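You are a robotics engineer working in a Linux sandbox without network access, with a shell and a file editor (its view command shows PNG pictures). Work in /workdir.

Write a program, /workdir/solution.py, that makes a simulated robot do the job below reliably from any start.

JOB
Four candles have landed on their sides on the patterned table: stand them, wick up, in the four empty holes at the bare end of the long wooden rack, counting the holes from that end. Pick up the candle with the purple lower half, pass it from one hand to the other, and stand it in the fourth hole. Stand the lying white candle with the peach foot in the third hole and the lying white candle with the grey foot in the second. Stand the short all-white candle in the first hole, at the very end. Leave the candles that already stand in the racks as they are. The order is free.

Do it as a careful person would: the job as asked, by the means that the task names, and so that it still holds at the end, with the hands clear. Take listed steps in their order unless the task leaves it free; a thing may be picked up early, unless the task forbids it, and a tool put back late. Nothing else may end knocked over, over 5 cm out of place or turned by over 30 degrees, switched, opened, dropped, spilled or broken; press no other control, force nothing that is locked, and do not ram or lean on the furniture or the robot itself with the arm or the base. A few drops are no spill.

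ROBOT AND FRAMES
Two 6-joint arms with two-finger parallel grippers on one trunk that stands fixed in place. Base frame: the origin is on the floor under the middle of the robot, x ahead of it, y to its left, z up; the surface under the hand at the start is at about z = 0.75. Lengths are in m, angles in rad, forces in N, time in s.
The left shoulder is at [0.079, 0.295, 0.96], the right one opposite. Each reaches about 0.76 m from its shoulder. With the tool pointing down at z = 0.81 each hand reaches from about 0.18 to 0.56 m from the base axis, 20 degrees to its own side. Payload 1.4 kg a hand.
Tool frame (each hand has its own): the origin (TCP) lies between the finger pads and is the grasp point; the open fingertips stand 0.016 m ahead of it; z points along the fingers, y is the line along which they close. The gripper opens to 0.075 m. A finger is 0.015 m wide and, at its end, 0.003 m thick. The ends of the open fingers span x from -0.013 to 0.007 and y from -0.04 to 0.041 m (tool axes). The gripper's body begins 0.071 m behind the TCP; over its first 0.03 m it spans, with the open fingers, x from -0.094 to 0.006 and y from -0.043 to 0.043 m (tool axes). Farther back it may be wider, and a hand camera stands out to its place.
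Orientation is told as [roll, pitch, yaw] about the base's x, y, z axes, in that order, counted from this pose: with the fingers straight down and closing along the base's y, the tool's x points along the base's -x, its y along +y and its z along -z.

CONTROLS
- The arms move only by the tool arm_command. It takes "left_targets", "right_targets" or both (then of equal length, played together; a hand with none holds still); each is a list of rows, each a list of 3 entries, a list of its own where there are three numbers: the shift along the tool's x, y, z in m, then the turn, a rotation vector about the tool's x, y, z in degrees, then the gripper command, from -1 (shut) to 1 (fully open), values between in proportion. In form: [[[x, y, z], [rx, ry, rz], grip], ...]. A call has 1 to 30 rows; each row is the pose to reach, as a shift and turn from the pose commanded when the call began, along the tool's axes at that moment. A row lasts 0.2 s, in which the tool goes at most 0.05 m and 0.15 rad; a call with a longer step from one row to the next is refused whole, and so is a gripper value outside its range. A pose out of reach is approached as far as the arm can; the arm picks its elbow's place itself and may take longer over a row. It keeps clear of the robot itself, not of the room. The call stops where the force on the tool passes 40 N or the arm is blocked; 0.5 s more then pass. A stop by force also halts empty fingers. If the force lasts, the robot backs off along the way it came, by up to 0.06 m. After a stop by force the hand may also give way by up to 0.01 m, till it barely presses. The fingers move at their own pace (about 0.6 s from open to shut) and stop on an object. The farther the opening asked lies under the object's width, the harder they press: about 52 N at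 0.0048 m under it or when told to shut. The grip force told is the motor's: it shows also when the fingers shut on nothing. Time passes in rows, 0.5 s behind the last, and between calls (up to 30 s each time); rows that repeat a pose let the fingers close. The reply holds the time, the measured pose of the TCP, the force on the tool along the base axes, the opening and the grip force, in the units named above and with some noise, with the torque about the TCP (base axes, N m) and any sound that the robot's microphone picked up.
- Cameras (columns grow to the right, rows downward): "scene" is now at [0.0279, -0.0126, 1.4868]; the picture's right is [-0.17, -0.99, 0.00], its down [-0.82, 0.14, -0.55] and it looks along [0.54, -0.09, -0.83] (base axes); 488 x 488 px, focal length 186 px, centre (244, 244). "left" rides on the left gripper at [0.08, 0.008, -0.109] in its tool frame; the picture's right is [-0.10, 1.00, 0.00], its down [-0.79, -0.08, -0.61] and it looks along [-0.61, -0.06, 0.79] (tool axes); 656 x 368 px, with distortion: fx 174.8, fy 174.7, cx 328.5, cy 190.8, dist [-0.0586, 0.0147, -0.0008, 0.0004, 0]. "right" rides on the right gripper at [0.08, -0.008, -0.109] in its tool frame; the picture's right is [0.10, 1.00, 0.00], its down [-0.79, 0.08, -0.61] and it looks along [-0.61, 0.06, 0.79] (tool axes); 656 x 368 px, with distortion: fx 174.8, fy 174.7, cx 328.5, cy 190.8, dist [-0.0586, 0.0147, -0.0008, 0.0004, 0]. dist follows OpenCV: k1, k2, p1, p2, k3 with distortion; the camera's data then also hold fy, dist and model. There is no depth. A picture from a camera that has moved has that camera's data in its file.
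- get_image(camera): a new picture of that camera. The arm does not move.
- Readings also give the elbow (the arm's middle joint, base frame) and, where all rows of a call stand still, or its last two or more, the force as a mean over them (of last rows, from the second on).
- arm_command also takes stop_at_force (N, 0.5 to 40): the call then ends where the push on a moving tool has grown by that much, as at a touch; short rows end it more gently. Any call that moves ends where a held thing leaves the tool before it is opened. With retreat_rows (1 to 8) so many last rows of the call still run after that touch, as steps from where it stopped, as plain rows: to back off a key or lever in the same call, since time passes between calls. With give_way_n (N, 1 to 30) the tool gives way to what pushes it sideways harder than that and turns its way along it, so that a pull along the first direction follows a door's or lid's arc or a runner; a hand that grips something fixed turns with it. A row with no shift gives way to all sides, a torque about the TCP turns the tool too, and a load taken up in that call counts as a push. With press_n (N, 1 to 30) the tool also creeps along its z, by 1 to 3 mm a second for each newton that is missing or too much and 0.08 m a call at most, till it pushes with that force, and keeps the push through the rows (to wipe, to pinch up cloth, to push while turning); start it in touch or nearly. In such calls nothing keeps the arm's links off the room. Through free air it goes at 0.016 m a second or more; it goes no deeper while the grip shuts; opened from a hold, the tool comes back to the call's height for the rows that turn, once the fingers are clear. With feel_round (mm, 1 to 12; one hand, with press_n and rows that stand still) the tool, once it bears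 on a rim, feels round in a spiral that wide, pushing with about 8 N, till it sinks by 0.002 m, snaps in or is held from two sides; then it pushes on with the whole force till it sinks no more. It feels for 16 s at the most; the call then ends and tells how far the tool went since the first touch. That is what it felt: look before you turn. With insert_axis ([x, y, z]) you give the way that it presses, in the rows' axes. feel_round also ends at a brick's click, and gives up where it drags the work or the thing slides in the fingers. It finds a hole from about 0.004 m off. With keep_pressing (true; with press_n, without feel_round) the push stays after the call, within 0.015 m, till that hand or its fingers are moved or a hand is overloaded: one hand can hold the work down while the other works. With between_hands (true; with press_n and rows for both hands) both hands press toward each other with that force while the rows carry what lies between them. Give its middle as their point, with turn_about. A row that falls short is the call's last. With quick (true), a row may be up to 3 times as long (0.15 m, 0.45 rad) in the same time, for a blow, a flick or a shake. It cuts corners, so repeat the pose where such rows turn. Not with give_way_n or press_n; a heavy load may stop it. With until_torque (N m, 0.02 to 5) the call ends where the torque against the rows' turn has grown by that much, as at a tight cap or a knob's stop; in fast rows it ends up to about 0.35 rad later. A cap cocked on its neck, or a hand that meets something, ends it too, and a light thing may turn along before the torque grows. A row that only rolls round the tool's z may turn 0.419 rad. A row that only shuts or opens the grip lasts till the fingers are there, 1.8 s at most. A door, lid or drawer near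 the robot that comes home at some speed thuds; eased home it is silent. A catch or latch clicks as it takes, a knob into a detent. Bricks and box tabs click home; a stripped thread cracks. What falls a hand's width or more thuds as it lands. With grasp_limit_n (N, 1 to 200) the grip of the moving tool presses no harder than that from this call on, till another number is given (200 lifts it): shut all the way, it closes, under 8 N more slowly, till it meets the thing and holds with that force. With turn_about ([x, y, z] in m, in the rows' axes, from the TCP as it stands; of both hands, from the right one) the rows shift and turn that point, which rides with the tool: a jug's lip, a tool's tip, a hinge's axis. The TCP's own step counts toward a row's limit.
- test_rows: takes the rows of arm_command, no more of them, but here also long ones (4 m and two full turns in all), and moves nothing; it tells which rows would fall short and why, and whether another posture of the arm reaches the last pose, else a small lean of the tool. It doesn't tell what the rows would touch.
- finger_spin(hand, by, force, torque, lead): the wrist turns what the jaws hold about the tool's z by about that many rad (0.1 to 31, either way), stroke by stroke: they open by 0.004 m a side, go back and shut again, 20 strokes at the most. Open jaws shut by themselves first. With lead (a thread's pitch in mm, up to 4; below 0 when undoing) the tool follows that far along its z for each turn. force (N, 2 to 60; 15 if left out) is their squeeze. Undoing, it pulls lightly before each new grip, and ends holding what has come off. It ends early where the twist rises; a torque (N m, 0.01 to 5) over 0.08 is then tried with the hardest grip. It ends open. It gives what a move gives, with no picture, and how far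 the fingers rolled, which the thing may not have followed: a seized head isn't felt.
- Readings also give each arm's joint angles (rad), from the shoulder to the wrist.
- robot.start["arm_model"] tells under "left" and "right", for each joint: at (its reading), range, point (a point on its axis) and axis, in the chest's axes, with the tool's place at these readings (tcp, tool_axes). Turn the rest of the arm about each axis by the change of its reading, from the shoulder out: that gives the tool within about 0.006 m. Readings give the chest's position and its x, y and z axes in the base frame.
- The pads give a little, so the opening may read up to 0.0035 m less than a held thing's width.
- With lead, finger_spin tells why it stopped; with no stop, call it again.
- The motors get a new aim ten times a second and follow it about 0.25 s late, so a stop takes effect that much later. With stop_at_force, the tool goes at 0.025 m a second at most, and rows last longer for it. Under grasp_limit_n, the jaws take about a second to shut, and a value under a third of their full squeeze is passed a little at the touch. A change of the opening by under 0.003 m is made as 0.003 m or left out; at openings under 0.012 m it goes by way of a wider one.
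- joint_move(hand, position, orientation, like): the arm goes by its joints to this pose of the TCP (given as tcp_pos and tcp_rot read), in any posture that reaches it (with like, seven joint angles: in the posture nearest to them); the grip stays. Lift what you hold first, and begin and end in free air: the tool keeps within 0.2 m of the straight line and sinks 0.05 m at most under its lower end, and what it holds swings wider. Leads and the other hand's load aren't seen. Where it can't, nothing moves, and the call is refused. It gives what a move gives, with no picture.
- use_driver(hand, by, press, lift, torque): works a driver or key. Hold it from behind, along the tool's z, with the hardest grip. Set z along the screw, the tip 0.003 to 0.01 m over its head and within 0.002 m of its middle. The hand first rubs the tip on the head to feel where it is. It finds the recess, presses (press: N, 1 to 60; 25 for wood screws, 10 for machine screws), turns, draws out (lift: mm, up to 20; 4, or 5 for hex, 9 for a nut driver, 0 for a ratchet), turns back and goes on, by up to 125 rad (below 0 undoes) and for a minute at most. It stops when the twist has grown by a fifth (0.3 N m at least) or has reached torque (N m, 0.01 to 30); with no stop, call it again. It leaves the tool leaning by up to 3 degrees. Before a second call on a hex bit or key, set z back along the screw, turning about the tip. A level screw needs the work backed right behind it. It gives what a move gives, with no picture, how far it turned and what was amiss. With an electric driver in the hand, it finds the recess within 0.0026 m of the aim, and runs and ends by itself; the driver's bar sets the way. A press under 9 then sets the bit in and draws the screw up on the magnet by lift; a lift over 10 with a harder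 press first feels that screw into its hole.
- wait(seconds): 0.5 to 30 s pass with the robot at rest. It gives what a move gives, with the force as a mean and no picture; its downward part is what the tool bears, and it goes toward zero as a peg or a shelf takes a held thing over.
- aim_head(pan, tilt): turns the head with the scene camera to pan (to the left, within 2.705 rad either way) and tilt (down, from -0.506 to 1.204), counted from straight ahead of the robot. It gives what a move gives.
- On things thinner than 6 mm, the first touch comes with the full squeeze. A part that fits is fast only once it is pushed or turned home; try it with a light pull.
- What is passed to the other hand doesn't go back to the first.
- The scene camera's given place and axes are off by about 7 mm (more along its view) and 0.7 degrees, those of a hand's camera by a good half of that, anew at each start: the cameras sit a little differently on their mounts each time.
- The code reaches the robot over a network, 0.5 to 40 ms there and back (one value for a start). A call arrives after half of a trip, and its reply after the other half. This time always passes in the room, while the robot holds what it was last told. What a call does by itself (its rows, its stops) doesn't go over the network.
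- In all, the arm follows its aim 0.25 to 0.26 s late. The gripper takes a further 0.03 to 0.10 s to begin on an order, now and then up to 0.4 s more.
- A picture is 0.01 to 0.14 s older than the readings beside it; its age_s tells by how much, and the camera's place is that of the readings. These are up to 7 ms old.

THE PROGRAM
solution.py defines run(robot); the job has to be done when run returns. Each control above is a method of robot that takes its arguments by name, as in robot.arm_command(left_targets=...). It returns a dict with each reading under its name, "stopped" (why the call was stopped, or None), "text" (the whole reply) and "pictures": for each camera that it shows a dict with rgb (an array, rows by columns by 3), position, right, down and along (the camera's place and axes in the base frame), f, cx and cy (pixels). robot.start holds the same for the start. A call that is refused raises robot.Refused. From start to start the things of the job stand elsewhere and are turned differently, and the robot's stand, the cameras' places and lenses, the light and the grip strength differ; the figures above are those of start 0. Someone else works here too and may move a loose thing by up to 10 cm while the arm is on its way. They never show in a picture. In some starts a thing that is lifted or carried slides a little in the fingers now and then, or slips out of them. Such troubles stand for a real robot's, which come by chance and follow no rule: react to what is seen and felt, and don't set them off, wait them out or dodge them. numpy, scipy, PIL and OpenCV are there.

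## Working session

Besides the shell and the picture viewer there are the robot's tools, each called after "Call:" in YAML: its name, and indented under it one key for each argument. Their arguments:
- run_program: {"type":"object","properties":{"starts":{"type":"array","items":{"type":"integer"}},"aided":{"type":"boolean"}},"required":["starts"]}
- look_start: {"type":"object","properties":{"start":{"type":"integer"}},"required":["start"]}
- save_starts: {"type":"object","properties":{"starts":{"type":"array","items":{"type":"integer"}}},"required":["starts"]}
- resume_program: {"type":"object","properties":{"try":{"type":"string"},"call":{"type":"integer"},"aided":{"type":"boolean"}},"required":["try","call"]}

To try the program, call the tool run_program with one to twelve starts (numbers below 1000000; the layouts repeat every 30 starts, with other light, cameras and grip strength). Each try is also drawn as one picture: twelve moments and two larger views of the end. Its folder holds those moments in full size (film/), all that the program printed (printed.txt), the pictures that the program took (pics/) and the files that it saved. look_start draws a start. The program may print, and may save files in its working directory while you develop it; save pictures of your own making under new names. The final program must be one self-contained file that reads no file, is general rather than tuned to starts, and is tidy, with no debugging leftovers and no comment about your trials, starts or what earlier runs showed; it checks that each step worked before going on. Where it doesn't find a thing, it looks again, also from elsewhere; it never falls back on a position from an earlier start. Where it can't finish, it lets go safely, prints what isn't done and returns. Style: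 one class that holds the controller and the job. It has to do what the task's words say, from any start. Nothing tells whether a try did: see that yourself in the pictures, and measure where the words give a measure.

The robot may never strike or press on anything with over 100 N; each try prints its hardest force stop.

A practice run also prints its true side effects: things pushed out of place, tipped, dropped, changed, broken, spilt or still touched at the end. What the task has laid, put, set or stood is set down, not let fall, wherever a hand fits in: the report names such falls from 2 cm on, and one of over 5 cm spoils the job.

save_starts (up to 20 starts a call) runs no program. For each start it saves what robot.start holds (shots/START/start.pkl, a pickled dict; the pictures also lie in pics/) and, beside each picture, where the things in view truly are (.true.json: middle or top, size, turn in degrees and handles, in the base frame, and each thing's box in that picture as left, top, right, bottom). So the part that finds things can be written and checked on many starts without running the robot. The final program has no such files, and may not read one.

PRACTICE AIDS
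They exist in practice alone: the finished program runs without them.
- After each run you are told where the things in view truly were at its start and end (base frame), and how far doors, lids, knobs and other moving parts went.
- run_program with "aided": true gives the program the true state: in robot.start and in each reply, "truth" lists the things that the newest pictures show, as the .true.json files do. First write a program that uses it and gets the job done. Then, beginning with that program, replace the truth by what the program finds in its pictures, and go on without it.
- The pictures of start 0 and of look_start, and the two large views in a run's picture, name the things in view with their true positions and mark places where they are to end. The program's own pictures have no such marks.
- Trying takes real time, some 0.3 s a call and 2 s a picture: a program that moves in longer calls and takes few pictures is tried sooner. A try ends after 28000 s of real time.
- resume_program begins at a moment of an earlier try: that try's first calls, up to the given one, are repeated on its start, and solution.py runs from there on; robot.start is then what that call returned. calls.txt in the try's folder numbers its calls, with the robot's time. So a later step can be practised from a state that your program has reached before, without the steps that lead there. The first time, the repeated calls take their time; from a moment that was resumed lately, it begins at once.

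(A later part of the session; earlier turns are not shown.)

```bash
cd /workdir; grep -v -E " (travel|search|plan|locate) " runs/011_start7/notes.txt
```

```text
c4 p0 rack [0.494 -0.062 0.797] [-0.005 1.000 -0.000] 1.571 [0, 1, 2, 3, 5] [-0.001 -0.000 0.001]
c6 p1 look right 0.965 [-2.0 16.2 -2.3] [0.092 -0.031 -0.782]
c8 p2 look right 0.954 [-2.1 16.3 -3.2] [0.346 -0.580 -0.685]
c11 p2 PRINT short candle: the fingers missed the candle
c15 p3 rack [0.494 -0.062 0.797] [-0.004 1.000 0.000] 1.567 [0, 1, 2, 3, 5] [-0.001 -0.000 0.001]
c17 p4 look left 0.969 [0.5 27.6 -2.2] [-3.6 0.4 1.4]
c19 p5 look left 0.943 [-1.0 25.1 -3.1] [-3.5 -1.1 1.0]
c23 p6 look left 0.929 [-0.9 24.8 -2.9] [-3.4 -1.1 0.8]
c23 p6 hold left True [79.3 0.0 28.7] (0.000 0.000 0.840 0.903 [0.0 -19.8] [0.971 0.667] 0.024)
c23 p6 grasped [79.3 0.0 28.7] [-0.963 -0.000 -0.271] planned [79.6 0.0 27.5] lag 0.008 0.021
c26 p7 look left 0.897 [1.0 27.2 -7.0] [-2.8 1.8 2.8]
c26 p7 hold left True [79.1 0.0 28.6] (0.000 0.000 0.470 0.598 [0.2 -3.0] [0.779 0.614] 0.030)
c28 p8 hold left True [79.1 0.0 28.6] (0.000 0.000 0.550 0.516 [0.0 -5.6] [0.844 0.672] 0.032)
c28 p8 ins [-0.2 -2.8 23.0] tilt [0.309 -0.083] n 15 lag 3 err [0.3 0.1 -1.5] truetilt 1
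c30 p9 hold left True [79.1 0.0 28.6] (0.000 0.200 0.517 0.567 [0.0 -1.8] [0.831 0.655] 0.042)
c30 p9 ins [-0.1 -1.7 13.9] tilt [0.758 -0.444] n 22 lag 2 err [3.0 -0.4 -0.6] truetilt 1
c32 p10 hold left True [79.1 0.0 28.6] (0.000 0.200 0.505 0.569 [0.0 -3.0] [0.910 0.887] 0.048)
c32 p10 ins [-2.2 -0.5 10.2] tilt [0.234 -0.191] n 27 lag 3 err [0.104 -0.781 -0.325] truetilt 0
c34 p11 ins [-2.8 0.1 6.6] tilt [0.174 -0.094] n 36 lag 1 err [0.4 0.0 2.1] truetilt 0
c36 p12 ins [-0.3 1.3 1.1] tilt [-0.167 -0.061] n 31 lag -1 err [-0.536 0.190 -0.358] truetilt 0
c38 p13 ins [-0.3 1.3 0.2] tilt [-0.039 -0.102] n 36 lag -1 err [-0.374 0.130 -0.270] truetilt 0
c40 p14 ins [-0.3 1.2 -1.2] tilt [0.040 -0.163] n 42 lag -3 err [-0.2 -0.1 1.3] truetilt 0
c42 p15 ins [-0.1 1.1 -3.5] tilt [0.004 -0.274] n 48 lag -2 err [-0.064 -0.293 -0.044] truetilt 0
c44 p16 ins [0.8 0.1 -5.4] tilt [0.030 -0.313] n 48 lag -3 err [-0.109 -0.403 0.132] truetilt 0
c46 p17 ins [0.8 -0.0 -8.2] tilt [0.074 -0.331] n 48 lag -1 err [-0.123 -0.548 0.287] truetilt 0
c47 p17 seated [1.7 -0.4 -23.9] 0.003
c52 p18 rack [0.496 -0.062 0.797] [-0.008 1.000 0.000] 1.554 [1, 2, 3, 5] [-0.001 -0.000 0.001]
c54 p19 look left 0.965 [-3.3 25.3 -0.2] [-3.2 1.4 1.3]
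c56 p20 look left 0.946 [-2.3 23.2 1.3] [-3.2 1.1 1.2]
c60 p21 look left 0.933 [-1.0 24.6 1.7] [-3.0 1.1 1.1]
c60 p21 hold left True [82.0 -0.2 28.4] (0.200 0.200 0.566 0.751 [0.0 -21.8] [0.961 0.806] 0.027)
c60 p21 grasped [82.0 -0.2 28.4] [-0.967 -0.000 -0.255] planned [79.6 0.0 27.5] lag 0.007 0.021
c63 p22 look left 0.876 [-0.9 23.4 -7.6] [-2.3 1.6 3.0]
c63 p22 hold left True [83.1 -0.2 28.7] (0.000 0.000 0.576 0.569 [-1.2 -5.0] [0.907 0.825] 0.032)
c65 p23 hold left True [86.2 -0.8 29.5] (0.600 0.200 0.460 0.397 [-3.2 -8.4] [0.578 0.639] 0.035)
c65 p23 ins [-3.2 -3.5 18.1] tilt [0.793 -0.379] n 22 lag 0 err [-2.7 -1.3 -1.4] truetilt 3
c67 p24 hold left True [86.4 -0.2 29.6] (-0.600 -0.200 0.563 0.416 [-0.2 -4.0] [0.791 0.825] 0.045)
c67 p24 ins [-0.4 1.5 11.6] tilt [0.580 -0.232] n 37 lag 0 err [-1.3 0.1 -0.9] truetilt 3
c69 p25 hold left True [86.4 -0.2 29.6] (0.000 0.000 0.533 0.438 [0.0 -6.0] [0.865 0.241] 0.043)
c69 p25 ins [0.8 0.8 7.0] tilt [0.328 -0.049] n 39 lag 0 err [-1.5 -0.3 -0.5] truetilt 2
c71 p26 ins [0.9 0.7 5.1] tilt [0.360 0.020] n 38 lag 0 err [-1.4 -0.2 -0.4] truetilt 2
c73 p27 ins [1.2 0.5 4.1] tilt [0.278 0.104] n 36 lag 1 err [-1.3 -0.3 -0.4] truetilt 2
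c75 p28 ins [0.8 0.8 2.5] tilt [0.277 0.091] n 42 lag 1 err [-0.668 -0.036 -0.979] truetilt 2
c77 p29 ins [0.5 1.0 1.3] tilt [0.331 0.047] n 31 lag 0 err [-0.8 0.1 -1.2] truetilt 2
c79 p30 ins [0.206 0.924 -0.538] tilt [0.375 -0.048] n 33 lag 0 err [-1.1 -0.2 -1.0] truetilt 2
c81 p31 ins [2.0 -0.8 -0.9] tilt [-0.181 0.380] n 32 lag 4 err [-1.4 -0.1 -0.4] truetilt 2
c83 p32 ins [1.2 -0.0 -1.7] tilt [-0.191 0.234] n 33 lag 4 err [-1.2 -0.6 -0.2] truetilt 2
c85 p33 ins [1.2 -0.0 -2.7] tilt [-0.383 0.421] n 32 lag 4 err [-1.5 -0.2 -0.2] truetilt 2
c87 p34 ins [1.2 0.1 -3.4] tilt [-0.708 0.586] n 30 lag 4 err [-1.2 0.2 -0.9] truetilt 2
c89 p35 ins [1.2 0.1 -3.4] tilt [-0.718 0.565] n 33 lag 5 err [-1.2 0.2 -1.0] truetilt 2
c91 p36 ins [1.1 0.1 -3.7] tilt [-1.1 0.6] n 32 lag 6 err [-1.1 0.2 -1.2] truetilt 1
c93 p37 ins [0.8 0.2 -3.9] tilt [-1.3 0.6] n 22 lag 6 err [-1.7 0.4 -0.5] truetilt 1
c95 p38 ins [1.2 -0.0 -7.5] tilt [-1.6 0.8] n 31 lag 8 err [-1.9 -0.4 -1.0] truetilt 1
c97 p39 PRINT peach candle: the rack isn't where it was
c98 p39 lay [0.203 -0.000 0.761] -0.000
c100 p40 look left 0.949 [2.1 27.0 -2.3] [-3.5 -0.2 1.1]
c106 p41 rack [0.491 -0.062 0.797] [0.003 1.000 0.000] 1.550 [1, 2, 3, 5] [-0.001 -0.000 0.001]
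c108 p42 look right 0.968 [-2.0 16.0 -4.3] [0.133 -0.169 -0.844]
c110 p43 look right 0.958 [-2.1 16.9 -5.4] [0.275 -0.430 -0.796]
c114 p44 look right 0.953 [-1.5 16.1 -5.0] [0.131 -0.534 -0.864]
c114 p44 hold right True [84.9 -0.2 42.6] (0.200 0.000 0.381 0.929 [-0.6 -3.6] [0.613 0.326] 0.034)
c114 p44 grasped [84.9 -0.2 42.6] [-0.917 0.000 -0.400] planned [81.6 0.0 42.9] lag 0.007 0.021
c117 p45 look right 0.869 [-2.3 17.8 -4.8] [-0.3 0.5 -1.5]
c117 p45 hold right True [84.6 0.0 42.5] (-0.200 -0.200 0.579 0.557 [0.4 -12.0] [0.806 0.156] 0.027)
c119 p46 hold right True [84.9 -0.2 42.6] (0.200 0.200 0.542 0.434 [-0.4 -5.2] [0.568 0.732] 0.032)
c119 p46 ins [-3.9 2.2 26.3] tilt [0.659 0.065] n 49 lag 0 err [2.4 0.3 -0.2] truetilt 0
c121 p47 hold right True [84.8 -0.2 42.6] (0.000 0.200 0.545 0.398 [0.2 -4.2] [0.784 0.722] 0.051)
c121 p47 ins [-2.7 1.8 16.3] tilt [0.112 0.091] n 66 lag 0 err [1.6 -0.1 -0.2] truetilt 0
c123 p48 hold right True [84.9 -0.4 42.7] (0.200 0.400 0.571 0.504 [-0.2 -1.6] [0.745 0.750] 0.039)
c123 p48 ins [1.1 -1.3 11.0] tilt [-0.522 0.252] n 63 lag 1 err [1.049 -0.803 -0.518] truetilt 1
c125 p49 hold right True [85.3 -0.6 42.8] (0.200 0.600 0.581 0.480 [-0.4 -9.0] [0.977 0.975] 0.040)
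c125 p49 ins [1.1 -1.2 7.1] tilt [-0.306 0.202] n 61 lag 1 err [1.5 -0.8 -0.4] truetilt 1
c127 p50 ins [-0.0 -2.2 3.9] tilt [-0.115 0.396] n 59 lag 0 err [0.731 -0.448 0.388] truetilt 1
c129 p51 ins [-0.5 -3.1 -0.1] tilt [0.140 0.636] n 55 lag -2 err [1.7 -0.9 -0.6] truetilt 1
c131 p52 ins [0.1 -2.9 -0.5] tilt [0.073 0.556] n 55 lag -1 err [1.3 -0.8 -1.0] truetilt 1
c133 p53 ins [1.6 -1.7 -0.6] tilt [-0.040 0.548] n 55 lag 0 err [1.5 -0.6 -1.1] truetilt 1
c135 p54 ins [1.9 -0.7 -0.6] tilt [-0.253 0.616] n 54 lag 1 err [1.4 -0.5 -1.1] truetilt 1
c137 p55 ins [1.6 -0.4 -0.6] tilt [-0.338 0.663] n 54 lag 1 err [1.0 -1.1 -1.1] truetilt 1
c139 p56 ins [1.4 -0.1 -0.6] tilt [-0.404 0.702] n 54 lag 3 err [1.6 -0.7 -1.1] truetilt 1
c141 p57 ins [0.884 0.466 -0.766] tilt [-0.492 0.737] n 55 lag 3 err [0.9 -1.1 -0.3] truetilt 1
c143 p58 ins [-0.8 0.1 -7.7] tilt [-0.357 0.814] n 62 lag 1 err [0.5 -1.3 -0.2] truetilt 1
c145 p59 ins [-0.7 0.4 -12.4] tilt [-0.528 0.710] n 71 lag 1 err [1.3 -0.2 -0.9] truetilt 1
c146 p59 seated [0.4 0.8 -24.2] 0.005
c150 p60 rack [0.491 -0.062 0.797] [0.003 1.000 0.000] 1.546 [1, 3, 5] [-0.001 -0.000 0.001]
c152 p61 look left 0.971 [-1.0 26.3 -1.3] [-3.5 0.8 1.3]
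c154 p62 look left 0.954 [-1.1 23.7 0.1] [-3.7 0.6 1.0]
c155 p62 REPLY None {'the left forearm leant on something, up to 4 N': ''}
c156 p62 REPLY None {'the left forearm leant on something, up to 5 N': ''}
c158 p63 look left 0.960 [-0.4 23.6 0.9] [-3.3 0.5 1.0]
c158 p63 hold left True [81.2 -0.2 44.3] (0.200 0.000 0.554 0.685 [0.6 -3.2] [0.795 0.610] 0.059)
c158 p63 grasped [81.2 -0.2 44.3] [-0.910 -0.000 -0.415] planned [81.6 0.0 42.9] lag 0.009 0.021
c161 p64 look left 0.915 [-0.7 25.4 -5.6] [-2.6 0.9 3.2]
c161 p64 hold left True [81.0 -0.4 44.2] (0.200 -0.400 0.686 0.749 [0.2 -1.6] [0.909 0.720] 0.041)
c163 p65 hold left True [81.0 -0.6 44.2] (0.200 -0.200 0.670 0.513 [0.0 -9.0] [0.908 0.679] 0.051)
c163 p65 ins [-4.3 -4.2 23.6] tilt [0.828 0.167] n 35 lag 1 err [1.3 -0.9 0.1] truetilt 0
c165 p66 hold left True [81.0 -0.6 44.2] (0.000 -0.200 0.687 0.556 [0.0 -4.0] [0.929 0.734] 0.046)
c165 p66 ins [0.1 -1.1 15.0] tilt [0.195 0.367] n 37 lag 1 err [1.4 -0.4 0.5] truetilt 1
c167 p67 hold left True [81.6 -0.6 44.5] (0.000 -0.200 0.714 0.603 [-0.6 -6.2] [0.974 0.260] 0.038)
c167 p67 ins [-0.1 0.2 8.1] tilt [0.235 -0.026] n 41 lag 1 err [1.4 -0.9 -0.4] truetilt 0
c169 p68 ins [-0.0 0.1 5.7] tilt [0.109 0.005] n 43 lag 0 err [1.2 -0.9 0.2] truetilt 0
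c171 p69 ins [-0.428 0.464 0.945] tilt [0.087 -0.076] n 33 lag 1 err [0.743 -0.686 -0.556] truetilt 0
c173 p70 ins [0.1 -0.1 -5.2] tilt [0.108 -0.111] n 34 lag 0 err [1.3 -0.3 -0.7] truetilt 0
c175 p71 ins [0.3 -0.3 -8.7] tilt [-0.032 -0.027] n 34 lag 2 err [1.2 -0.3 -0.2] truetilt 0
c176 p71 seated [1.7 -0.4 -24.2] 0.005
c180 p72 rack [0.500 -0.063 0.797] [-0.017 1.000 0.000] 1.494 [3, 5] [-0.001 -0.000 0.001]
c182 p73 look right 0.973 [-1.8 16.9 -2.2] [-0.327 -0.134 -0.874]
c184 p74 look right 0.964 [-2.4 15.5 -1.8] [-0.100 0.242 -0.973]
c188 p75 look right 0.959 [-2.0 16.3 -1.2] [-0.3 0.0 -1.2]
c188 p75 hold right True [26.2 -0.0 -2.0] (0.000 -0.400 0.427 0.568 [8.6 4.6] [0.165 0.294] 0.128)
c188 p75 grasped [26.2 -0.0 -2.0] [-0.965 0.000 0.261] planned [33.4 0.0 -2.7] lag 0.005 0.021
c191 p76 look right 0.951 [-3.3 15.1 -2.4] [0.3 0.7 -1.1]
c191 p76 hold right True [30.0 -0.2 -3.0] (0.200 -0.400 0.290 0.819 [-4.0 -8.4] [0.601 0.141] 0.049)
c193 p77 look left 0.956 [-0.6 22.4 -8.7] [-3.1 1.0 -0.6]
c193 p77 taker at [-4.6 47.1 33.0]
c195 p78 look left 0.954 [0.6 21.9 -8.2] [-3.1 1.1 -0.8]
c195 p78 taker at [-4.8 20.5 13.4]
c197 p79 look left 0.955 [1.0 21.9 -8.7] [-3.1 0.8 -0.7]
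c197 p79 taker at [0.1 0.2 1.8]
c200 p80 look right 0.945 [-2.9 15.7 -1.6] [0.0 0.6 -1.2]
c200 p80 hold right True [30.2 -0.2 -3.1] (0.000 -0.400 0.400 0.726 [-0.2 -5.4] [0.622 0.143] 0.049)
c201 p81 look left 0.952 [1.0 21.8 -8.9] [-3.1 0.9 -0.7]
c201 p81 passed [83.3 -0.2 33.4] [-0.927 0.001 -0.376] planned [82.7 0.0 35.6] [-0.927 0.000 -0.375]
c205 p82 look left 0.946 [0.9 21.8 -8.9] [-3.1 0.8 -0.6]
c205 p82 hold left True [83.5 -0.4 33.4] (0.200 0.000 0.614 0.543 [-0.2 -5.2] [0.693 0.353] 0.030)
c207 p83 cloth match 0.720
c207 p83 PRINT purple candle: the left camera doesn't recognise the cloth
c208 p83 lay [0.202 -0.000 0.761] -0.000
c210 p84 look left 0.970 [0.7 25.0 -2.0] [-3.6 0.1 1.1]
c216 p85 rack [0.500 -0.063 0.797] [-0.017 1.000 0.000] 1.490 [3, 5] [-0.001 -0.000 0.001]
c218 p86 look left 0.975 [1.5 27.4 -2.7] [-3.6 0.2 1.3]
c220 p87 look left 0.972 [0.4 25.0 -1.4] [-3.5 0.0 0.9]
c224 p88 look left 0.967 [2.3 26.2 -1.1] [-3.3 0.1 0.5]
c224 p88 hold left True [81.6 -0.4 44.7] (0.400 -0.200 0.363 0.868 [1.0 -1.6] [0.608 0.475] 0.037)
c224 p88 grasped [81.6 -0.4 44.7] [-0.908 -0.000 -0.418] planned [81.6 0.0 42.9] lag 0.009 0.021
c227 p89 look left 0.897 [-2.5 24.1 -6.8] [-2.7 1.7 2.7]
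c227 p89 hold left True [80.9 -0.6 44.3] (0.200 -0.800 0.716 0.815 [0.8 -5.8] [0.459 0.155] 0.040)
c229 p90 hold left True [80.7 -0.8 44.2] (0.200 -1.200 0.385 0.605 [0.2 -8.6] [0.935 0.729] 0.035)
c229 p90 ins [-2.4 -1.7 22.3] tilt [0.816 -0.169] n 32 lag -1 err [-2.8 -0.0 3.8] truetilt 1
c231 p91 hold left True [80.7 -0.8 44.2] (0.000 -1.000 0.457 0.649 [0.0 -3.0] [0.915 0.803] 0.036)
c231 p91 ins [-0.1 -1.2 13.9] tilt [0.187 0.181] n 34 lag -1 err [-2.7 -0.8 3.4] truetilt 2
c233 p92 hold left True [78.2 -0.6 43.1] (-0.200 -1.000 0.488 0.689 [2.8 -0.8] [0.220 0.937] 0.040)
c233 p92 ins [0.7 -0.0 11.8] tilt [0.022 0.231] n 41 lag -1 err [-2.2 -0.5 6.3] truetilt 2
c235 p93 hold left True [74.4 -0.6 41.3] (0.000 -1.000 0.514 0.695 [4.2 0.2] [0.142 0.347] 0.036)
c235 p93 ins [0.3 1.6 11.8] tilt [0.015 -0.182] n 40 lag -1 err [-2.6 -0.7 10.3] truetilt 2
c237 p94 hold left True [74.5 -0.6 41.4] (0.000 -1.000 0.500 0.676 [-0.2 -4.0] [0.206 0.292] 0.047)
c237 p94 ins [2.6 1.0 10.5] tilt [-0.516 -0.010] n 39 lag 3 err [-2.4 -0.0 11.0] truetilt 3
c239 p95 hold left True [74.0 -0.6 41.1] (0.000 -1.000 0.479 0.669 [0.6 -3.4] [0.175 0.252] 0.045)
c239 p95 ins [4.8 0.2 11.1] tilt [-1.2 0.4] n 38 lag 6 err [-2.5 -0.1 10.6] truetilt 3
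c241 p96 hold left True [73.8 -0.6 41.1] (0.000 -1.000 0.479 0.664 [0.2 -2.0] [0.164 0.167] 0.043)
c241 p96 ins [4.9 0.2 11.3] tilt [-1.3 0.5] n 39 lag 10 err [-2.7 0.1 10.8] truetilt 3
c243 p97 hold left True [71.6 -0.6 40.1] (0.000 -1.000 0.503 0.655 [2.4 -0.6] [0.132 0.183] 0.039)
c243 p97 ins [4.8 0.2 13.7] tilt [-1.3 0.6] n 38 lag 14 err [-2.7 -0.6 13.2] truetilt 3
c245 p98 hold left True [73.6 -0.6 41.0] (0.000 -1.000 0.613 0.611 [-2.2 -6.8] [0.194 0.301] 0.041)
c245 p98 ins [4.9 0.1 11.5] tilt [-1.3 0.7] n 38 lag 18 err [-2.8 -0.6 11.0] truetilt 4
c247 p99 hold left True [74.2 -0.6 41.2] (0.000 -1.000 0.646 0.650 [-0.6 -4.4] [0.177 0.278] 0.034)
c247 p99 ins [4.9 -0.0 10.9] tilt [-1.3 0.4] n 38 lag 22 err [-2.7 -0.2 10.4] truetilt 3
c249 p100 hold left True [73.8 -0.6 41.1] (0.000 -1.000 0.664 0.663 [0.4 -3.8] [0.192 0.301] 0.037)
c249 p100 ins [3.9 -0.5 11.3] tilt [-0.858 0.213] n 38 lag 26 err [-2.8 -0.1 11.7] truetilt 3
c251 p101 hold left True [74.0 -0.6 41.1] (0.000 -1.000 0.676 0.654 [-0.2 -4.4] [0.166 0.292] 0.033)
c251 p101 ins [3.8 -0.6 11.0] tilt [-0.889 0.149] n 38 lag 29 err [-3.0 -0.3 11.5] truetilt 3
c252 p101 PRINT purple candle: the left arm stopped short (None)
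c253 p101 PRINT .py", line 818, in send
    raise RuntimeError(f"the {hand} arm stopped short ({self.state['stopped']})")
RuntimeError: the left arm stopped short (None)

During handling of the above exception, another exception occurred:

Traceback (most recent call last):
  File "solution.py", line 1255, in run
    try: CandleJob(Recorder(robot)).run()
         ~~~~~~~~~~~~~~~~~~~~~~~~~~~~~~^^
  File "solution.py", line 1208, in run
    self.recover()
    ~~~~~~~~~~~~^^
  File "solution.py", line 1191, in recover
    self.nudge(hand, 0.04 * UP)
    ~~~~~~~~~~^^^^^^^^^^^^^^^^^
  File "solution.py", line 828, in nudge
    self.send(hand, [(p + shift, turn(swing) @ R)], stride)
    ~~~~~~~~~^^^^^^^^^^^^^^^^^^^^^^^^^^^^^^^^^^^^^^^^^^^^^^
  File "solution.py", line 818, in send
    raise RuntimeError(f"the {hand} arm stopped short ({self.state['stopped']})")
RuntimeError: the left arm stopped short (None)
```

```bash
cd /workdir; ls; ls dev runs; wc -l dev/*.py; cat dev/p1_vision.py
```

```text
dev
pics
runs
shots
solution.py
start0
v
dev:
base.py
build.py
c.py
crop.py
e.py
ed.py
kin.py
lib.py
loc0.py
m_scene.py
mont.py
p1_vision.py
p2_rack.py
p3_plan.py
p4_job.py
shim.py
side.py
summ.py
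t_hand.py
t_lying.py
t_rack.py
vis0.py
zoom.py

runs:
002_start0
003_start4
004_start4
005_start4
006_start4
007_start4
007_start7
008_start12
008_start19
009_start7
010_start7
011_start7
   34 dev/base.py
    7 dev/build.py
   25 dev/c.py
   10 dev/crop.py
    5 dev/e.py
    8 dev/ed.py
   48 dev/kin.py
   19 dev/lib.py
   75 dev/loc0.py
    6 dev/m_scene.py
   14 dev/mont.py
  461 dev/p1_vision.py
  158 dev/p2_rack.py
  130 dev/p3_plan.py
  463 dev/p4_job.py
   45 dev/shim.py
   14 dev/side.py
   10 dev/summ.py
   18 dev/t_hand.py
   24 dev/t_lying.py
   39 dev/t_rack.py
   40 dev/vis0.py
   16 dev/zoom.py
 1669 total
"""Stands four fallen candles in the four end holes of a wooden rack.

The head camera maps the patterned tablecloth once. Every picture of a hand camera is then
registered against that map (near the rack: against the rack), which tells where the hand truly
is. All poses are (position, rotation matrix) in the frame of that map unless they are called
readings or commands. A candle's pose is (middle of its foot, unit vector from foot to wick).
"""
import functools
import itertools
from types import SimpleNamespace

import cv2
import numpy as np
from scipy import ndimage
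from scipy.spatial.transform import Rotation

TABLE_Z = 0.75
UP = np.array([0.0, 0.0, 1.0])
FINGERS_DOWN = np.diag([-1.0, 1.0, -1.0])
SIDE = {"left": 1, "right": -1}
OTHER = {"left": "right", "right": "left"}

# Candles: length of the wax, colour bands as (colour, upper end) and hole, counted from 0.
RADIUS = 0.011
TIP_LENGTH = 0.024
CANDLES = {
    "short": SimpleNamespace(length=0.162, bands=[], hole=0),
    "grey": SimpleNamespace(length=0.214, bands=[("grey", 0.062)], hole=1),
    "peach": SimpleNamespace(length=0.214, bands=[("peach", 0.071)], hole=2),
    "purple": SimpleNamespace(length=0.216, bands=[("purple", 0.072), ("lilac", 0.156)], hole=3),
}
# The back row comes first, so that no hand has to reach between two standing candles.
ORDER = ("short", "peach", "grey", "purple")

# The rack's frame: origin on its top face, in the middle beside the first hole; x runs along it.
RACK_HEIGHT = 0.047
RACK_HALF_WIDTH = 0.035
RACK_END = -0.039
RACK_TOP_Z = TABLE_Z + RACK_HEIGHT
HOLE_RADIUS = 0.012
HOLE_DEPTH = 0.024
HOLE_PITCH = 0.05
HOLE_STAGGER = 0.015
HOLES_USED = 6

# The plate that the arms stand on, and where a hand waits out of the head camera's way.
PLATE = ((-0.2, 0.16), (-0.42, 0.42), (0.86, 0.9))
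PARK = np.array([0.25, 0.45, 1.0])

FULL_OPENING = 0.075
GRASP_OPENING = 0.05
RELEASE_OPENING = 0.04
HELD_WIDTHS = (0.015, 0.027)

# The part of the table that is mapped, and the size of the map's cells.
MAP_FROM = np.array([0.1, -0.7])
MAP_TO = np.array([1.1, 0.7])
CELL = 0.002
WORK_AREA = ((0.18, -0.5), (0.7, 0.5))


# ---------------------------------------------------------------- geometry

def turn(vector):
    return Rotation.from_rotvec(vector).as_matrix()


def turn_vector(matrix):
    return Rotation.from_matrix(matrix).as_rotvec()


def norm(v):
    return np.sqrt(np.sum(np.square(v), axis=-1))


def unit(v):
    return v / np.maximum(norm(v), 1e-9)[..., None]


def dot(a, b):
    return np.sum(a * b, axis=-1)


def level(yaw):
    """The horizontal unit vector(s) at this heading."""
    return np.stack([np.cos(yaw), np.sin(yaw), np.zeros_like(yaw)], -1)


def heading(v):
    return np.arctan2(v[1], v[0])


def ramp(x, zero, one):
    return np.clip((x - zero) / (one - zero), 0, 1)


def segment_distance(points, a, b):
    t = np.clip(dot(points - a, b - a) / dot(b - a, b - a), 0, 1)
    return norm(points - a - t[..., None] * (b - a))


def box_distance(points, low, high):
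    out = np.maximum(np.subtract(low, points), np.subtract(points, high))
    return norm(np.maximum(out, 0)) + np.minimum(out.max(-1), 0)


def box_corners(*spans):
    return np.array(list(itertools.product(*spans)))


def candle_points(name, candle, count=2):
    """Evenly spaced points on a candle's axis, from its foot to its tip."""
    return candle.foot + np.linspace(0, CANDLES[name].length, count)[:, None] * candle.axis


def climb(score, start, steps, rounds=4):
    """Pattern search for the highest batch score, halving the steps each round."""
    moves = np.array(list(itertools.product((0, -1, 1), repeat=len(start)))) * steps
    best = np.array(start, float)
    for halving in range(rounds):
        for _ in range(6):
            values = score(best + moves / 2 ** halving)
            k = int(np.argmax(values))
            best = best + moves[k] / 2 ** halving
            if k == 0:
                break
    return best, float(values[k])


# ---------------------------------------------------------------- pictures

def sample(image, pixels):
    """Bilinear look-up at (column, row) places; zero outside the image."""
    shape = pixels.shape[:-1]
    count = int(np.prod(shape))
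    flat = np.zeros((count // 1024 * 1024 + 1024, 2), np.float32)
    flat[:count] = np.clip(pixels.reshape(-1, 2), -9, 9999)
    out = cv2.remap(image, flat.reshape(-1, 1024, 2), None, cv2.INTER_LINEAR)
    return out.reshape((-1,) + image.shape[2:])[:count].reshape(shape + image.shape[2:])


def make_view(picture):
    axes = np.array([picture["right"], picture["down"], picture["along"]]).T
    rgb = cv2.GaussianBlur(picture["rgb"].astype(np.float32), (0, 0), 0.6)
    return SimpleNamespace(
        rgb=rgb, p=np.array(picture["position"], float), R=Rotation.from_matrix(axes).as_matrix(),
        focal=np.array([picture["f"], picture.get("fy", picture["f"])]),
        centre=np.array([picture["cx"], picture["cy"]]) - 0.5,
        dist=np.array(picture.get("dist", np.zeros(5)), float),
        free=np.pad(np.ones(np.subtract(rgb.shape[:2], 4), np.float32), 2))


def project(view, points):
    q = (points - view.p) @ view.R
    x, y = np.moveaxis(np.clip(q[..., :2] / np.maximum(q[..., 2:], 1e-3), -4, 4), -1, 0)
    k1, k2, p1, p2, k3 = view.dist
    r2 = x * x + y * y
    k = 1 + r2 * (k1 + r2 * (k2 + r2 * k3))
    bent = np.stack([x * k + 2 * p1 * x * y + p2 * (r2 + 2 * x * x),
                     y * k + p1 * (r2 + 2 * y * y) + 2 * p2 * x * y], -1)
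    return bent * view.focal + view.centre


def camera_rays(view, pixels):
    bent = ((pixels - view.centre) / view.focal).reshape(-1, 1, 2)
    xy = cv2.undistortPointsIter(bent, np.eye(3), view.dist, None, None, (3, 30, 1e-9))[:, 0]
    return unit(np.c_[xy, np.ones(len(xy))])


def hide(view, corners, margin):
    """Marks the convex body with these corners as blocking the view."""
    corners = corners[unit(corners - view.p) @ view.R[:, 2] > 0.2]
    if len(corners):
        hull = cv2.convexHull(np.round(project(view, corners)).astype(np.int32))
        cv2.fillConvexPoly(view.free, hull, 0)
        cv2.polylines(view.free, [hull], True, 0, 2 * margin + 1)


def table_pixels(view, reach):
    """Every other pixel that looks at the table within reach, with its ray in camera axes."""
    rows, columns = view.free.shape
    pixels = np.mgrid[0:columns:2, 0:rows:2].reshape(2, -1).T
    rays = camera_rays(view, pixels)
    fall = -(rays @ view.R[2])
    keep = (fall > max(0.2, (view.p[2] - TABLE_Z) / reach)) & (view.free[pixels[:, 1], pixels[:, 0]] > 0)
    return pixels[keep], rays[keep]


def tealness(rgb):
    cool = (rgb[..., 1] + rgb[..., 2]) / 2
    return (cool - rgb[..., 0]) / (cool + rgb[..., 0] + 10)


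def balance(view, reach):
    """Takes the cloth's white and teal as the picture's colour references."""
    pixels, _ = table_pixels(view, reach)
    if len(pixels) < 200:
        pixels = np.argwhere(view.free > 0)[::5, ::-1]
    teal, light = tealness(view.rgb), view.rgb.mean(2)
    lit = light > 0.25 * np.percentile(light, 90)
    near_teal = cv2.dilate(((teal > 0.1) & lit).astype(np.uint8), np.ones((13, 13))) > 0
    on_cloth = (near_teal & lit)[pixels[:, 1], pixels[:, 0]]
    if on_cloth.sum() > 100:
        pixels = pixels[on_cloth]
    colours = view.rgb[pixels[:, 1], pixels[:, 0]]
    darkest = colours.min(1)
    view.white = np.median(colours[darkest >= np.percentile(darkest, 80)], axis=0) + 1
    view.colour = (view.rgb * (200 / view.white)).astype(np.float32)
    view.full_teal = max(0.08, np.percentile(tealness(colours * (200 / view.white)), 90))


def shades(view, colour):
    """Lightness (white is 1), teal (the cloth's is 1), and the red and blue cast against green."""
    r, g, b = np.moveaxis(colour + 5, -1, 0)
    return SimpleNamespace(light=colour.mean(-1) / 200, teal=tealness(colour) / view.full_teal,
                           red=(r - g) / (r + g), blue=(b - g) / (b + g))


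def woodness(s):
    return ramp(-s.blue, 0.015, 0.04) * ramp(s.red, -0.02, 0.0) * ramp(s.red + s.blue, 0.06, 0.02)


# ---------------------------------------------------------------- the cloth

def cloth_pattern(view):
    """The pattern (0 white, 1 teal) and where the picture has the cloth's colours at all."""
    s = shades(view, view.colour)
    fits = (s.light > 0.25) & (s.light + s.teal > 0.5) & (s.teal > -0.15) & (s.teal < 1.6)
    return np.clip(s.teal, 0, 1).astype(np.float32), fits & (np.abs(s.blue) < 0.06)


def plane_grid(low, high, z, cell):
    x, y = np.meshgrid(np.arange(low[0], high[0], cell), np.arange(low[1], high[1], cell))
    return np.stack([x, y, np.full_like(x, z)], -1)


def map_cloth(view):
    """The pattern, its slopes and its validity over the table, from blurred to sharp."""
    pixels = project(view, plane_grid(MAP_FROM, MAP_TO, TABLE_Z, CELL))
    pattern, fits = cloth_pattern(view)
    pattern, fits = sample(pattern, pixels), sample(fits.astype(np.float32), pixels) > 0.99
    valid = fits.copy()
    for tone in (pattern > 0.7, pattern < 0.3):
        valid &= ndimage.distance_transform_edt(~(fits & tone)) * CELL < 0.025
    layers = []
    for blur in (3.0, 1.7, 0.8):
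        smooth = cv2.GaussianBlur(pattern, (0, 0), blur)
        dy, dx = np.gradient(smooth, CELL)
        layers.append(np.dstack([smooth, dx, dy, valid]).astype(np.float32))
    return layers


def register_on_cloth(view, cloth, pivot, spread):
    """Corrects the view's pose by the pattern, trying turns of up to spread degrees about the
    pivot. Leaves the view alone and returns False if the pattern doesn't match."""
    pixels, rays = table_pixels(view, 0.6)
    pattern, fits = cloth_pattern(view)
    keep = cv2.erode(fits.astype(np.uint8), np.ones((5, 5)))[pixels[:, 1], pixels[:, 0]] > 0
    if keep.sum() < 1500:
        return False
    rays, seen = rays[keep], pattern[pixels[keep, 1], pixels[keep, 0]]
    few = slice(None, None, len(rays) // 1500)

    def look_up(p, R, part, layer):
        d = rays[part] @ R.T
        d *= (TABLE_Z - p[2]) / np.minimum(d[:, 2:], -0.02)
        return sample(cloth[layer], ((p + d)[:, :2] - MAP_FROM) / CELL), d

    def match(pose, layer):
        m, _ = look_up(*pose, few, layer)
        return np.mean(m[:, 3] * (m[:, 0] - 0.45) * (seen[few] - 0.45))

    def refine(pose, part, layers):
        p, R = pose
        for layer in layers:
            m, d = look_up(p, R, part, layer)
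            error = m[:, 0] - seen[part]
            slope = np.c_[m[:, 1:3], dot(m[:, 1:3], d[:, :2]) / max(p[2] - TABLE_Z, 0.01)]
            J = np.c_[slope, np.cross(d, slope)]
            weight = (m[:, 3] > 0.99) / (1 + (error / 0.35) ** 2) ** 2
            normal = J.T @ (J * weight[:, None]) + np.diag([1e3] * 3 + [10] * 3)
            step = -1.3 * np.linalg.solve(normal, J.T @ (weight * error))
            p, R = p + step[:3], turn(step[3:]) @ R
        return p, R

    angles = np.radians(np.arange(-spread, spread + 1, 2))
    turns = turn(list(itertools.product(angles, repeat=3)))
    guesses = [(pivot + Q @ (view.p - pivot), Q @ view.R) for Q in turns]
    guesses.sort(key=lambda pose: -match(pose, 0))
    guesses = [refine(pose, few, [0] * 6 + [1] * 4) for pose in guesses[:spread + 2]]
    p, R = refine(max(guesses, key=lambda pose: match(pose, 2)), slice(None), [1] * 2 + [2] * 8)
    m, _ = look_up(p, R, slice(None), 2)
    valid = m[:, 3] > 0.99
    view.match = np.corrcoef(m[valid, 0], seen[valid])[0, 1] if valid.sum() > 1000 else 0  #DEV
    if valid.sum() < 1000 or not np.corrcoef(m[valid, 0], seen[valid])[0, 1] > 0.75:
        return False
    view.p, view.R = p, R
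    return True


# ---------------------------------------------------------------- candles in pictures

def colour_misfit(name, s, body_light):
    """0 where the shades could be this colour of wax, up to 1 where they cannot."""
    tinted = ramp(np.abs(s.blue), 0.03, 0.06) + ramp(s.red, 0.035, 0.07)
    darker = s.light / body_light
    if name == "white":
        misfit = tinted + ramp(s.teal, 0.15, 0.5) + ramp(darker, 0.8, 0.55)
    elif name == "grey":
        misfit = tinted + ramp(s.teal, 0.45, 0.75) + ramp(darker, 0.82, 0.95)
    elif name == "peach":
        misfit = ramp(s.red + 0.5 * s.blue, 0.05, 0.015) + ramp(s.blue, 0.0, 0.04)
    elif name == "lilac":
        misfit = ramp(s.blue, 0.05, 0.015) + ramp(s.red, 0.015, -0.01) + ramp(s.red - s.blue, 0, 0.04)
    else:
        misfit = ramp(s.blue, 0.15, 0.08) + ramp(s.red, 0.04, 0.0) + ramp(s.red - s.blue, 0, 0.04)
    return np.minimum(misfit + ramp(s.light, 0.3, 0.2), 1)


def candle_score(view, name, foot, axis):
    """How well each of a batch of poses fits the picture: outline contrast, less edges across
    the wax and wrong colour. What is hidden counts for nothing. About 0.3 is a clear match."""
    kind = CANDLES[name]
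    foot, axis = np.atleast_2d(foot)[:, None], np.atleast_2d(axis)[:, None]
    along = np.arange(0.002, kind.length, 0.003)
    into_tip = ramp(along, kind.length - TIP_LENGTH, kind.length)
    radius = (RADIUS * (1 - into_tip ** 2.2))[:, None]
    offset = view.p - foot
    height = dot(offset, axis)[..., None]
    toward, distance = unit(offset - height * axis), norm(offset - height * axis)[..., None]
    across = np.cross(axis, toward)
    middle = foot + along[:, None] * axis
    pixel = np.maximum((middle - view.p) @ view.R[:, 2], 0.02)[..., None] / view.focal[0]

    def step(first, second):
        size = colour_step(first, second)
        return size / (size + 0.1)

    def contrast(inner, outer):
        a, b = project(view, inner), project(view, outer)
        seen = sample(view.free, a) * sample(view.free, b)
        return ((step(sample(view.colour, a), sample(view.colour, b)) - 0.3) * seen).sum(1)

    tangent = middle + toward * radius ** 2 / distance
    half = radius * np.sqrt(np.maximum(1 - (radius / distance) ** 2, 0))
    total = sum(contrast(tangent + side * (half - pixel), tangent + side * (half + pixel)) / 2
                for side in (across, -across))
    angles = np.linspace(-1, 1, 9)[:, None]
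    rim = foot + (RADIUS - 0.0005) * (np.sin(angles) * across + np.cos(angles) * toward * np.sign(height))
    total += contrast(rim + axis * pixel[:, :1], rim - axis * pixel[:, :1]) * 0.7

    lines = np.array([-0.5, 0, 0.5])[:, None, None, None]
    inside = project(view, middle + (lines * across + 0.8 * toward) * radius)
    colours, free = sample(view.colour, inside), sample(view.free, inside)
    body = along > (kind.bands[0][1] if kind.bands else 0)
    body_light = (colours.mean(-1) * free)[..., body].sum((0, 2)) / 200 + 0.9
    body_light /= free[..., body].sum((0, 2)) + 1
    lower = 0
    for colour, upper in kind.bands + [("white", kind.length)]:
        band = (along > lower) & (along <= upper)
        wax, seen = colours[:, :, band], free[..., band]
        misfit = colour_misfit(colour, shades(view, wax), body_light[:, None])
        edges = np.maximum(step(wax[:, :, :-3], wax[:, :, 1:-2]) - 0.3, 0) * seen[..., 2:-1]
        total -= (misfit * seen).mean(0).sum(1) + edges.mean(0).sum(1)
        lower = upper + 0.006
    return total / len(along)


def fit_lying(view, name, candle):
    """The best-fitting pose on the table within about a centimetre, with its score."""
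    half, yaw = CANDLES[name].length / 2, heading(candle.axis)
    middle = np.r_[(candle.foot + half * candle.axis)[:2], TABLE_Z + RADIUS]
    pixel = norm(middle - view.p) / view.focal[0]

    def pose(x):
        axes = level(yaw + x[:, 2] / half)
        return middle + x[:, 1:2] * level(yaw + np.pi / 2) + (x[:, :1] - half) * axes, axes

    def score(x):
        return candle_score(view, name, *pose(x))

    shifts = np.linspace(-0.008, 0.008, 2 * int(0.005 / pixel) + 3)
    tries = box_corners([0], shifts, shifts)
    tries = tries[np.argmax(score(tries))] + box_corners(np.arange(-0.03, 0.03, 0.7 * pixel), [0], [0])
    best, value = climb(score, tries[np.argmax(score(tries))], [0.7 * pixel] * 3, 3)
    foot, axis = pose(best[None])
    return SimpleNamespace(foot=foot[0], axis=axis[0], score=value)


def colour_step(first, second):
    return norm(first - second) / (norm(first + second) / 2 + 40)


def trace_foot(view, candle, shown, play):
    """From close by, the candle's pose after centring it between its two edges (within play)
    and following it to the first edge across it. So much of it above the foot is shown. None if
    those edges aren't there."""
    axis, offset = candle.axis, view.p - candle.foot
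    toward, distance = unit(offset - offset @ axis * axis), norm(offset - offset @ axis * axis)
    across, pixel = np.cross(axis, toward), -offset @ view.R[:, 2] / view.focal[0]

    def change(points, way):
        return colour_step(*(sample(view.colour, project(view, points + step * way)) for step in (pixel, -pixel)))

    line = candle.foot + toward * RADIUS ** 2 / distance + np.arange(0.003, shown, 0.001)[:, None] * axis
    shifts, swells = np.arange(-play, play, 0.0002), np.arange(-0.0014, 0.0011, 0.0002)
    edges = [np.tanh(change(line + (shifts[:, None] + side * (RADIUS + swells))[..., None, None] * across, across) / 0.3).mean(-1)
             for side in (-1, 1)]
    best = np.unravel_index(np.argmax(edges[0] + edges[1]), edges[0].shape)
    foot = candle.foot + shifts[best[0]] * across

    slides, angles = np.arange(min(shown, 0.025), -0.025, -0.0002), np.linspace(-0.8, 0.8, 15)[:, None]
    rim = (RADIUS - 0.0005) * (np.sin(angles) * across + np.cos(angles) * toward * np.sign(offset @ axis))
    steps = np.tanh(change(foot + rim + slides[:, None, None] * axis, axis) / 0.3).mean(-1)
    peaks = np.flatnonzero((steps == ndimage.maximum_filter(steps, 9)) & (steps > 0.13))
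    view.traced = (shifts[best[0]] * 1000, swells[best[1]] * 1000, edges[0][best], edges[1][best], slides[peaks[:2]] * 1000.1, steps[peaks[:2]], steps[:40].max())  #DEV
    if not len(peaks) or edges[0][best] + edges[1][best] < 0.3:
        return None
    return SimpleNamespace(foot=foot + slides[peaks[0]] * axis, axis=axis)


def find_lying(view, name, low, high, taken=()):
    """Searches a rectangle of the table for a lying candle, away from the segments taken."""
    kind, cell = CANDLES[name], 0.003
    low, high = np.subtract(low, 0.12), np.add(high, 0.12)
    grid = plane_grid(low, high, TABLE_Z + RADIUS, cell)
    pixels = project(view, grid)
    s, free = shades(view, sample(view.colour, pixels)), sample(view.free, pixels)
    blocked = sum(segment_distance(grid, *ends) < RADIUS for ends in taken)
    bands = kind.bands + [("white", kind.length - 0.008)]
    fits = [((0.3 - colour_misfit(colour, s, 0.95) - blocked) * free).astype(np.float32) for colour, _ in bands]
    beside = (np.clip(s.teal, 0, 1) * free).astype(np.float32)
    size = int(kind.length / 2 / cell) + 3
    offsets = plane_grid([-size] * 2, [size + 0.5] * 2, 0, 1.0) * cell
    best, best_yaw = np.full(free.shape, -np.inf), np.zeros(free.shape)
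    for yaw in np.radians(np.arange(0, 360 if kind.bands else 180, 4)):
        along = offsets @ level(yaw) + kind.length / 2
        across = np.abs(offsets @ level(yaw + np.pi / 2))
        flanks = ((along > 0) & (along < kind.length) & (np.abs(across - 0.02) < 0.004)).astype(np.float32)
        core = ramp(across, 0.008, 0.005) * (along > 0) * (along <= bands[-1][1])
        value, lower = 0.25 * np.minimum(cv2.filter2D(beside, -1, flanks / flanks.sum()), 0.4), 0
        for fit, (_, upper) in zip(fits, bands):
            value += cv2.filter2D(fit, -1, (core * (along > lower) * (along <= upper) / core.sum()))
            lower = upper
        best_yaw[value > best] = yaw
        best = np.maximum(best, value)
    best[box_distance(grid[..., :2], low + 0.12, high - 0.12) > 0] = -np.inf
    found = []
    for _ in range(4):
        peak = np.unravel_index(np.argmax(best), best.shape)
        for axis in (level(best_yaw[peak]), -level(best_yaw[peak])):
            fit = fit_lying(view, name, SimpleNamespace(foot=grid[peak] - axis * kind.length / 2, axis=axis))
            middle = fit.foot + fit.axis * kind.length / 2
            if any(segment_distance(middle, *ends) < RADIUS for ends in taken):
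                fit.score = -1
            found.append(fit)
        best[norm(grid - grid[peak]) < 0.02] = -np.inf
    view.found = found  #DEV
    return max(found, key=lambda fit: fit.score)
```

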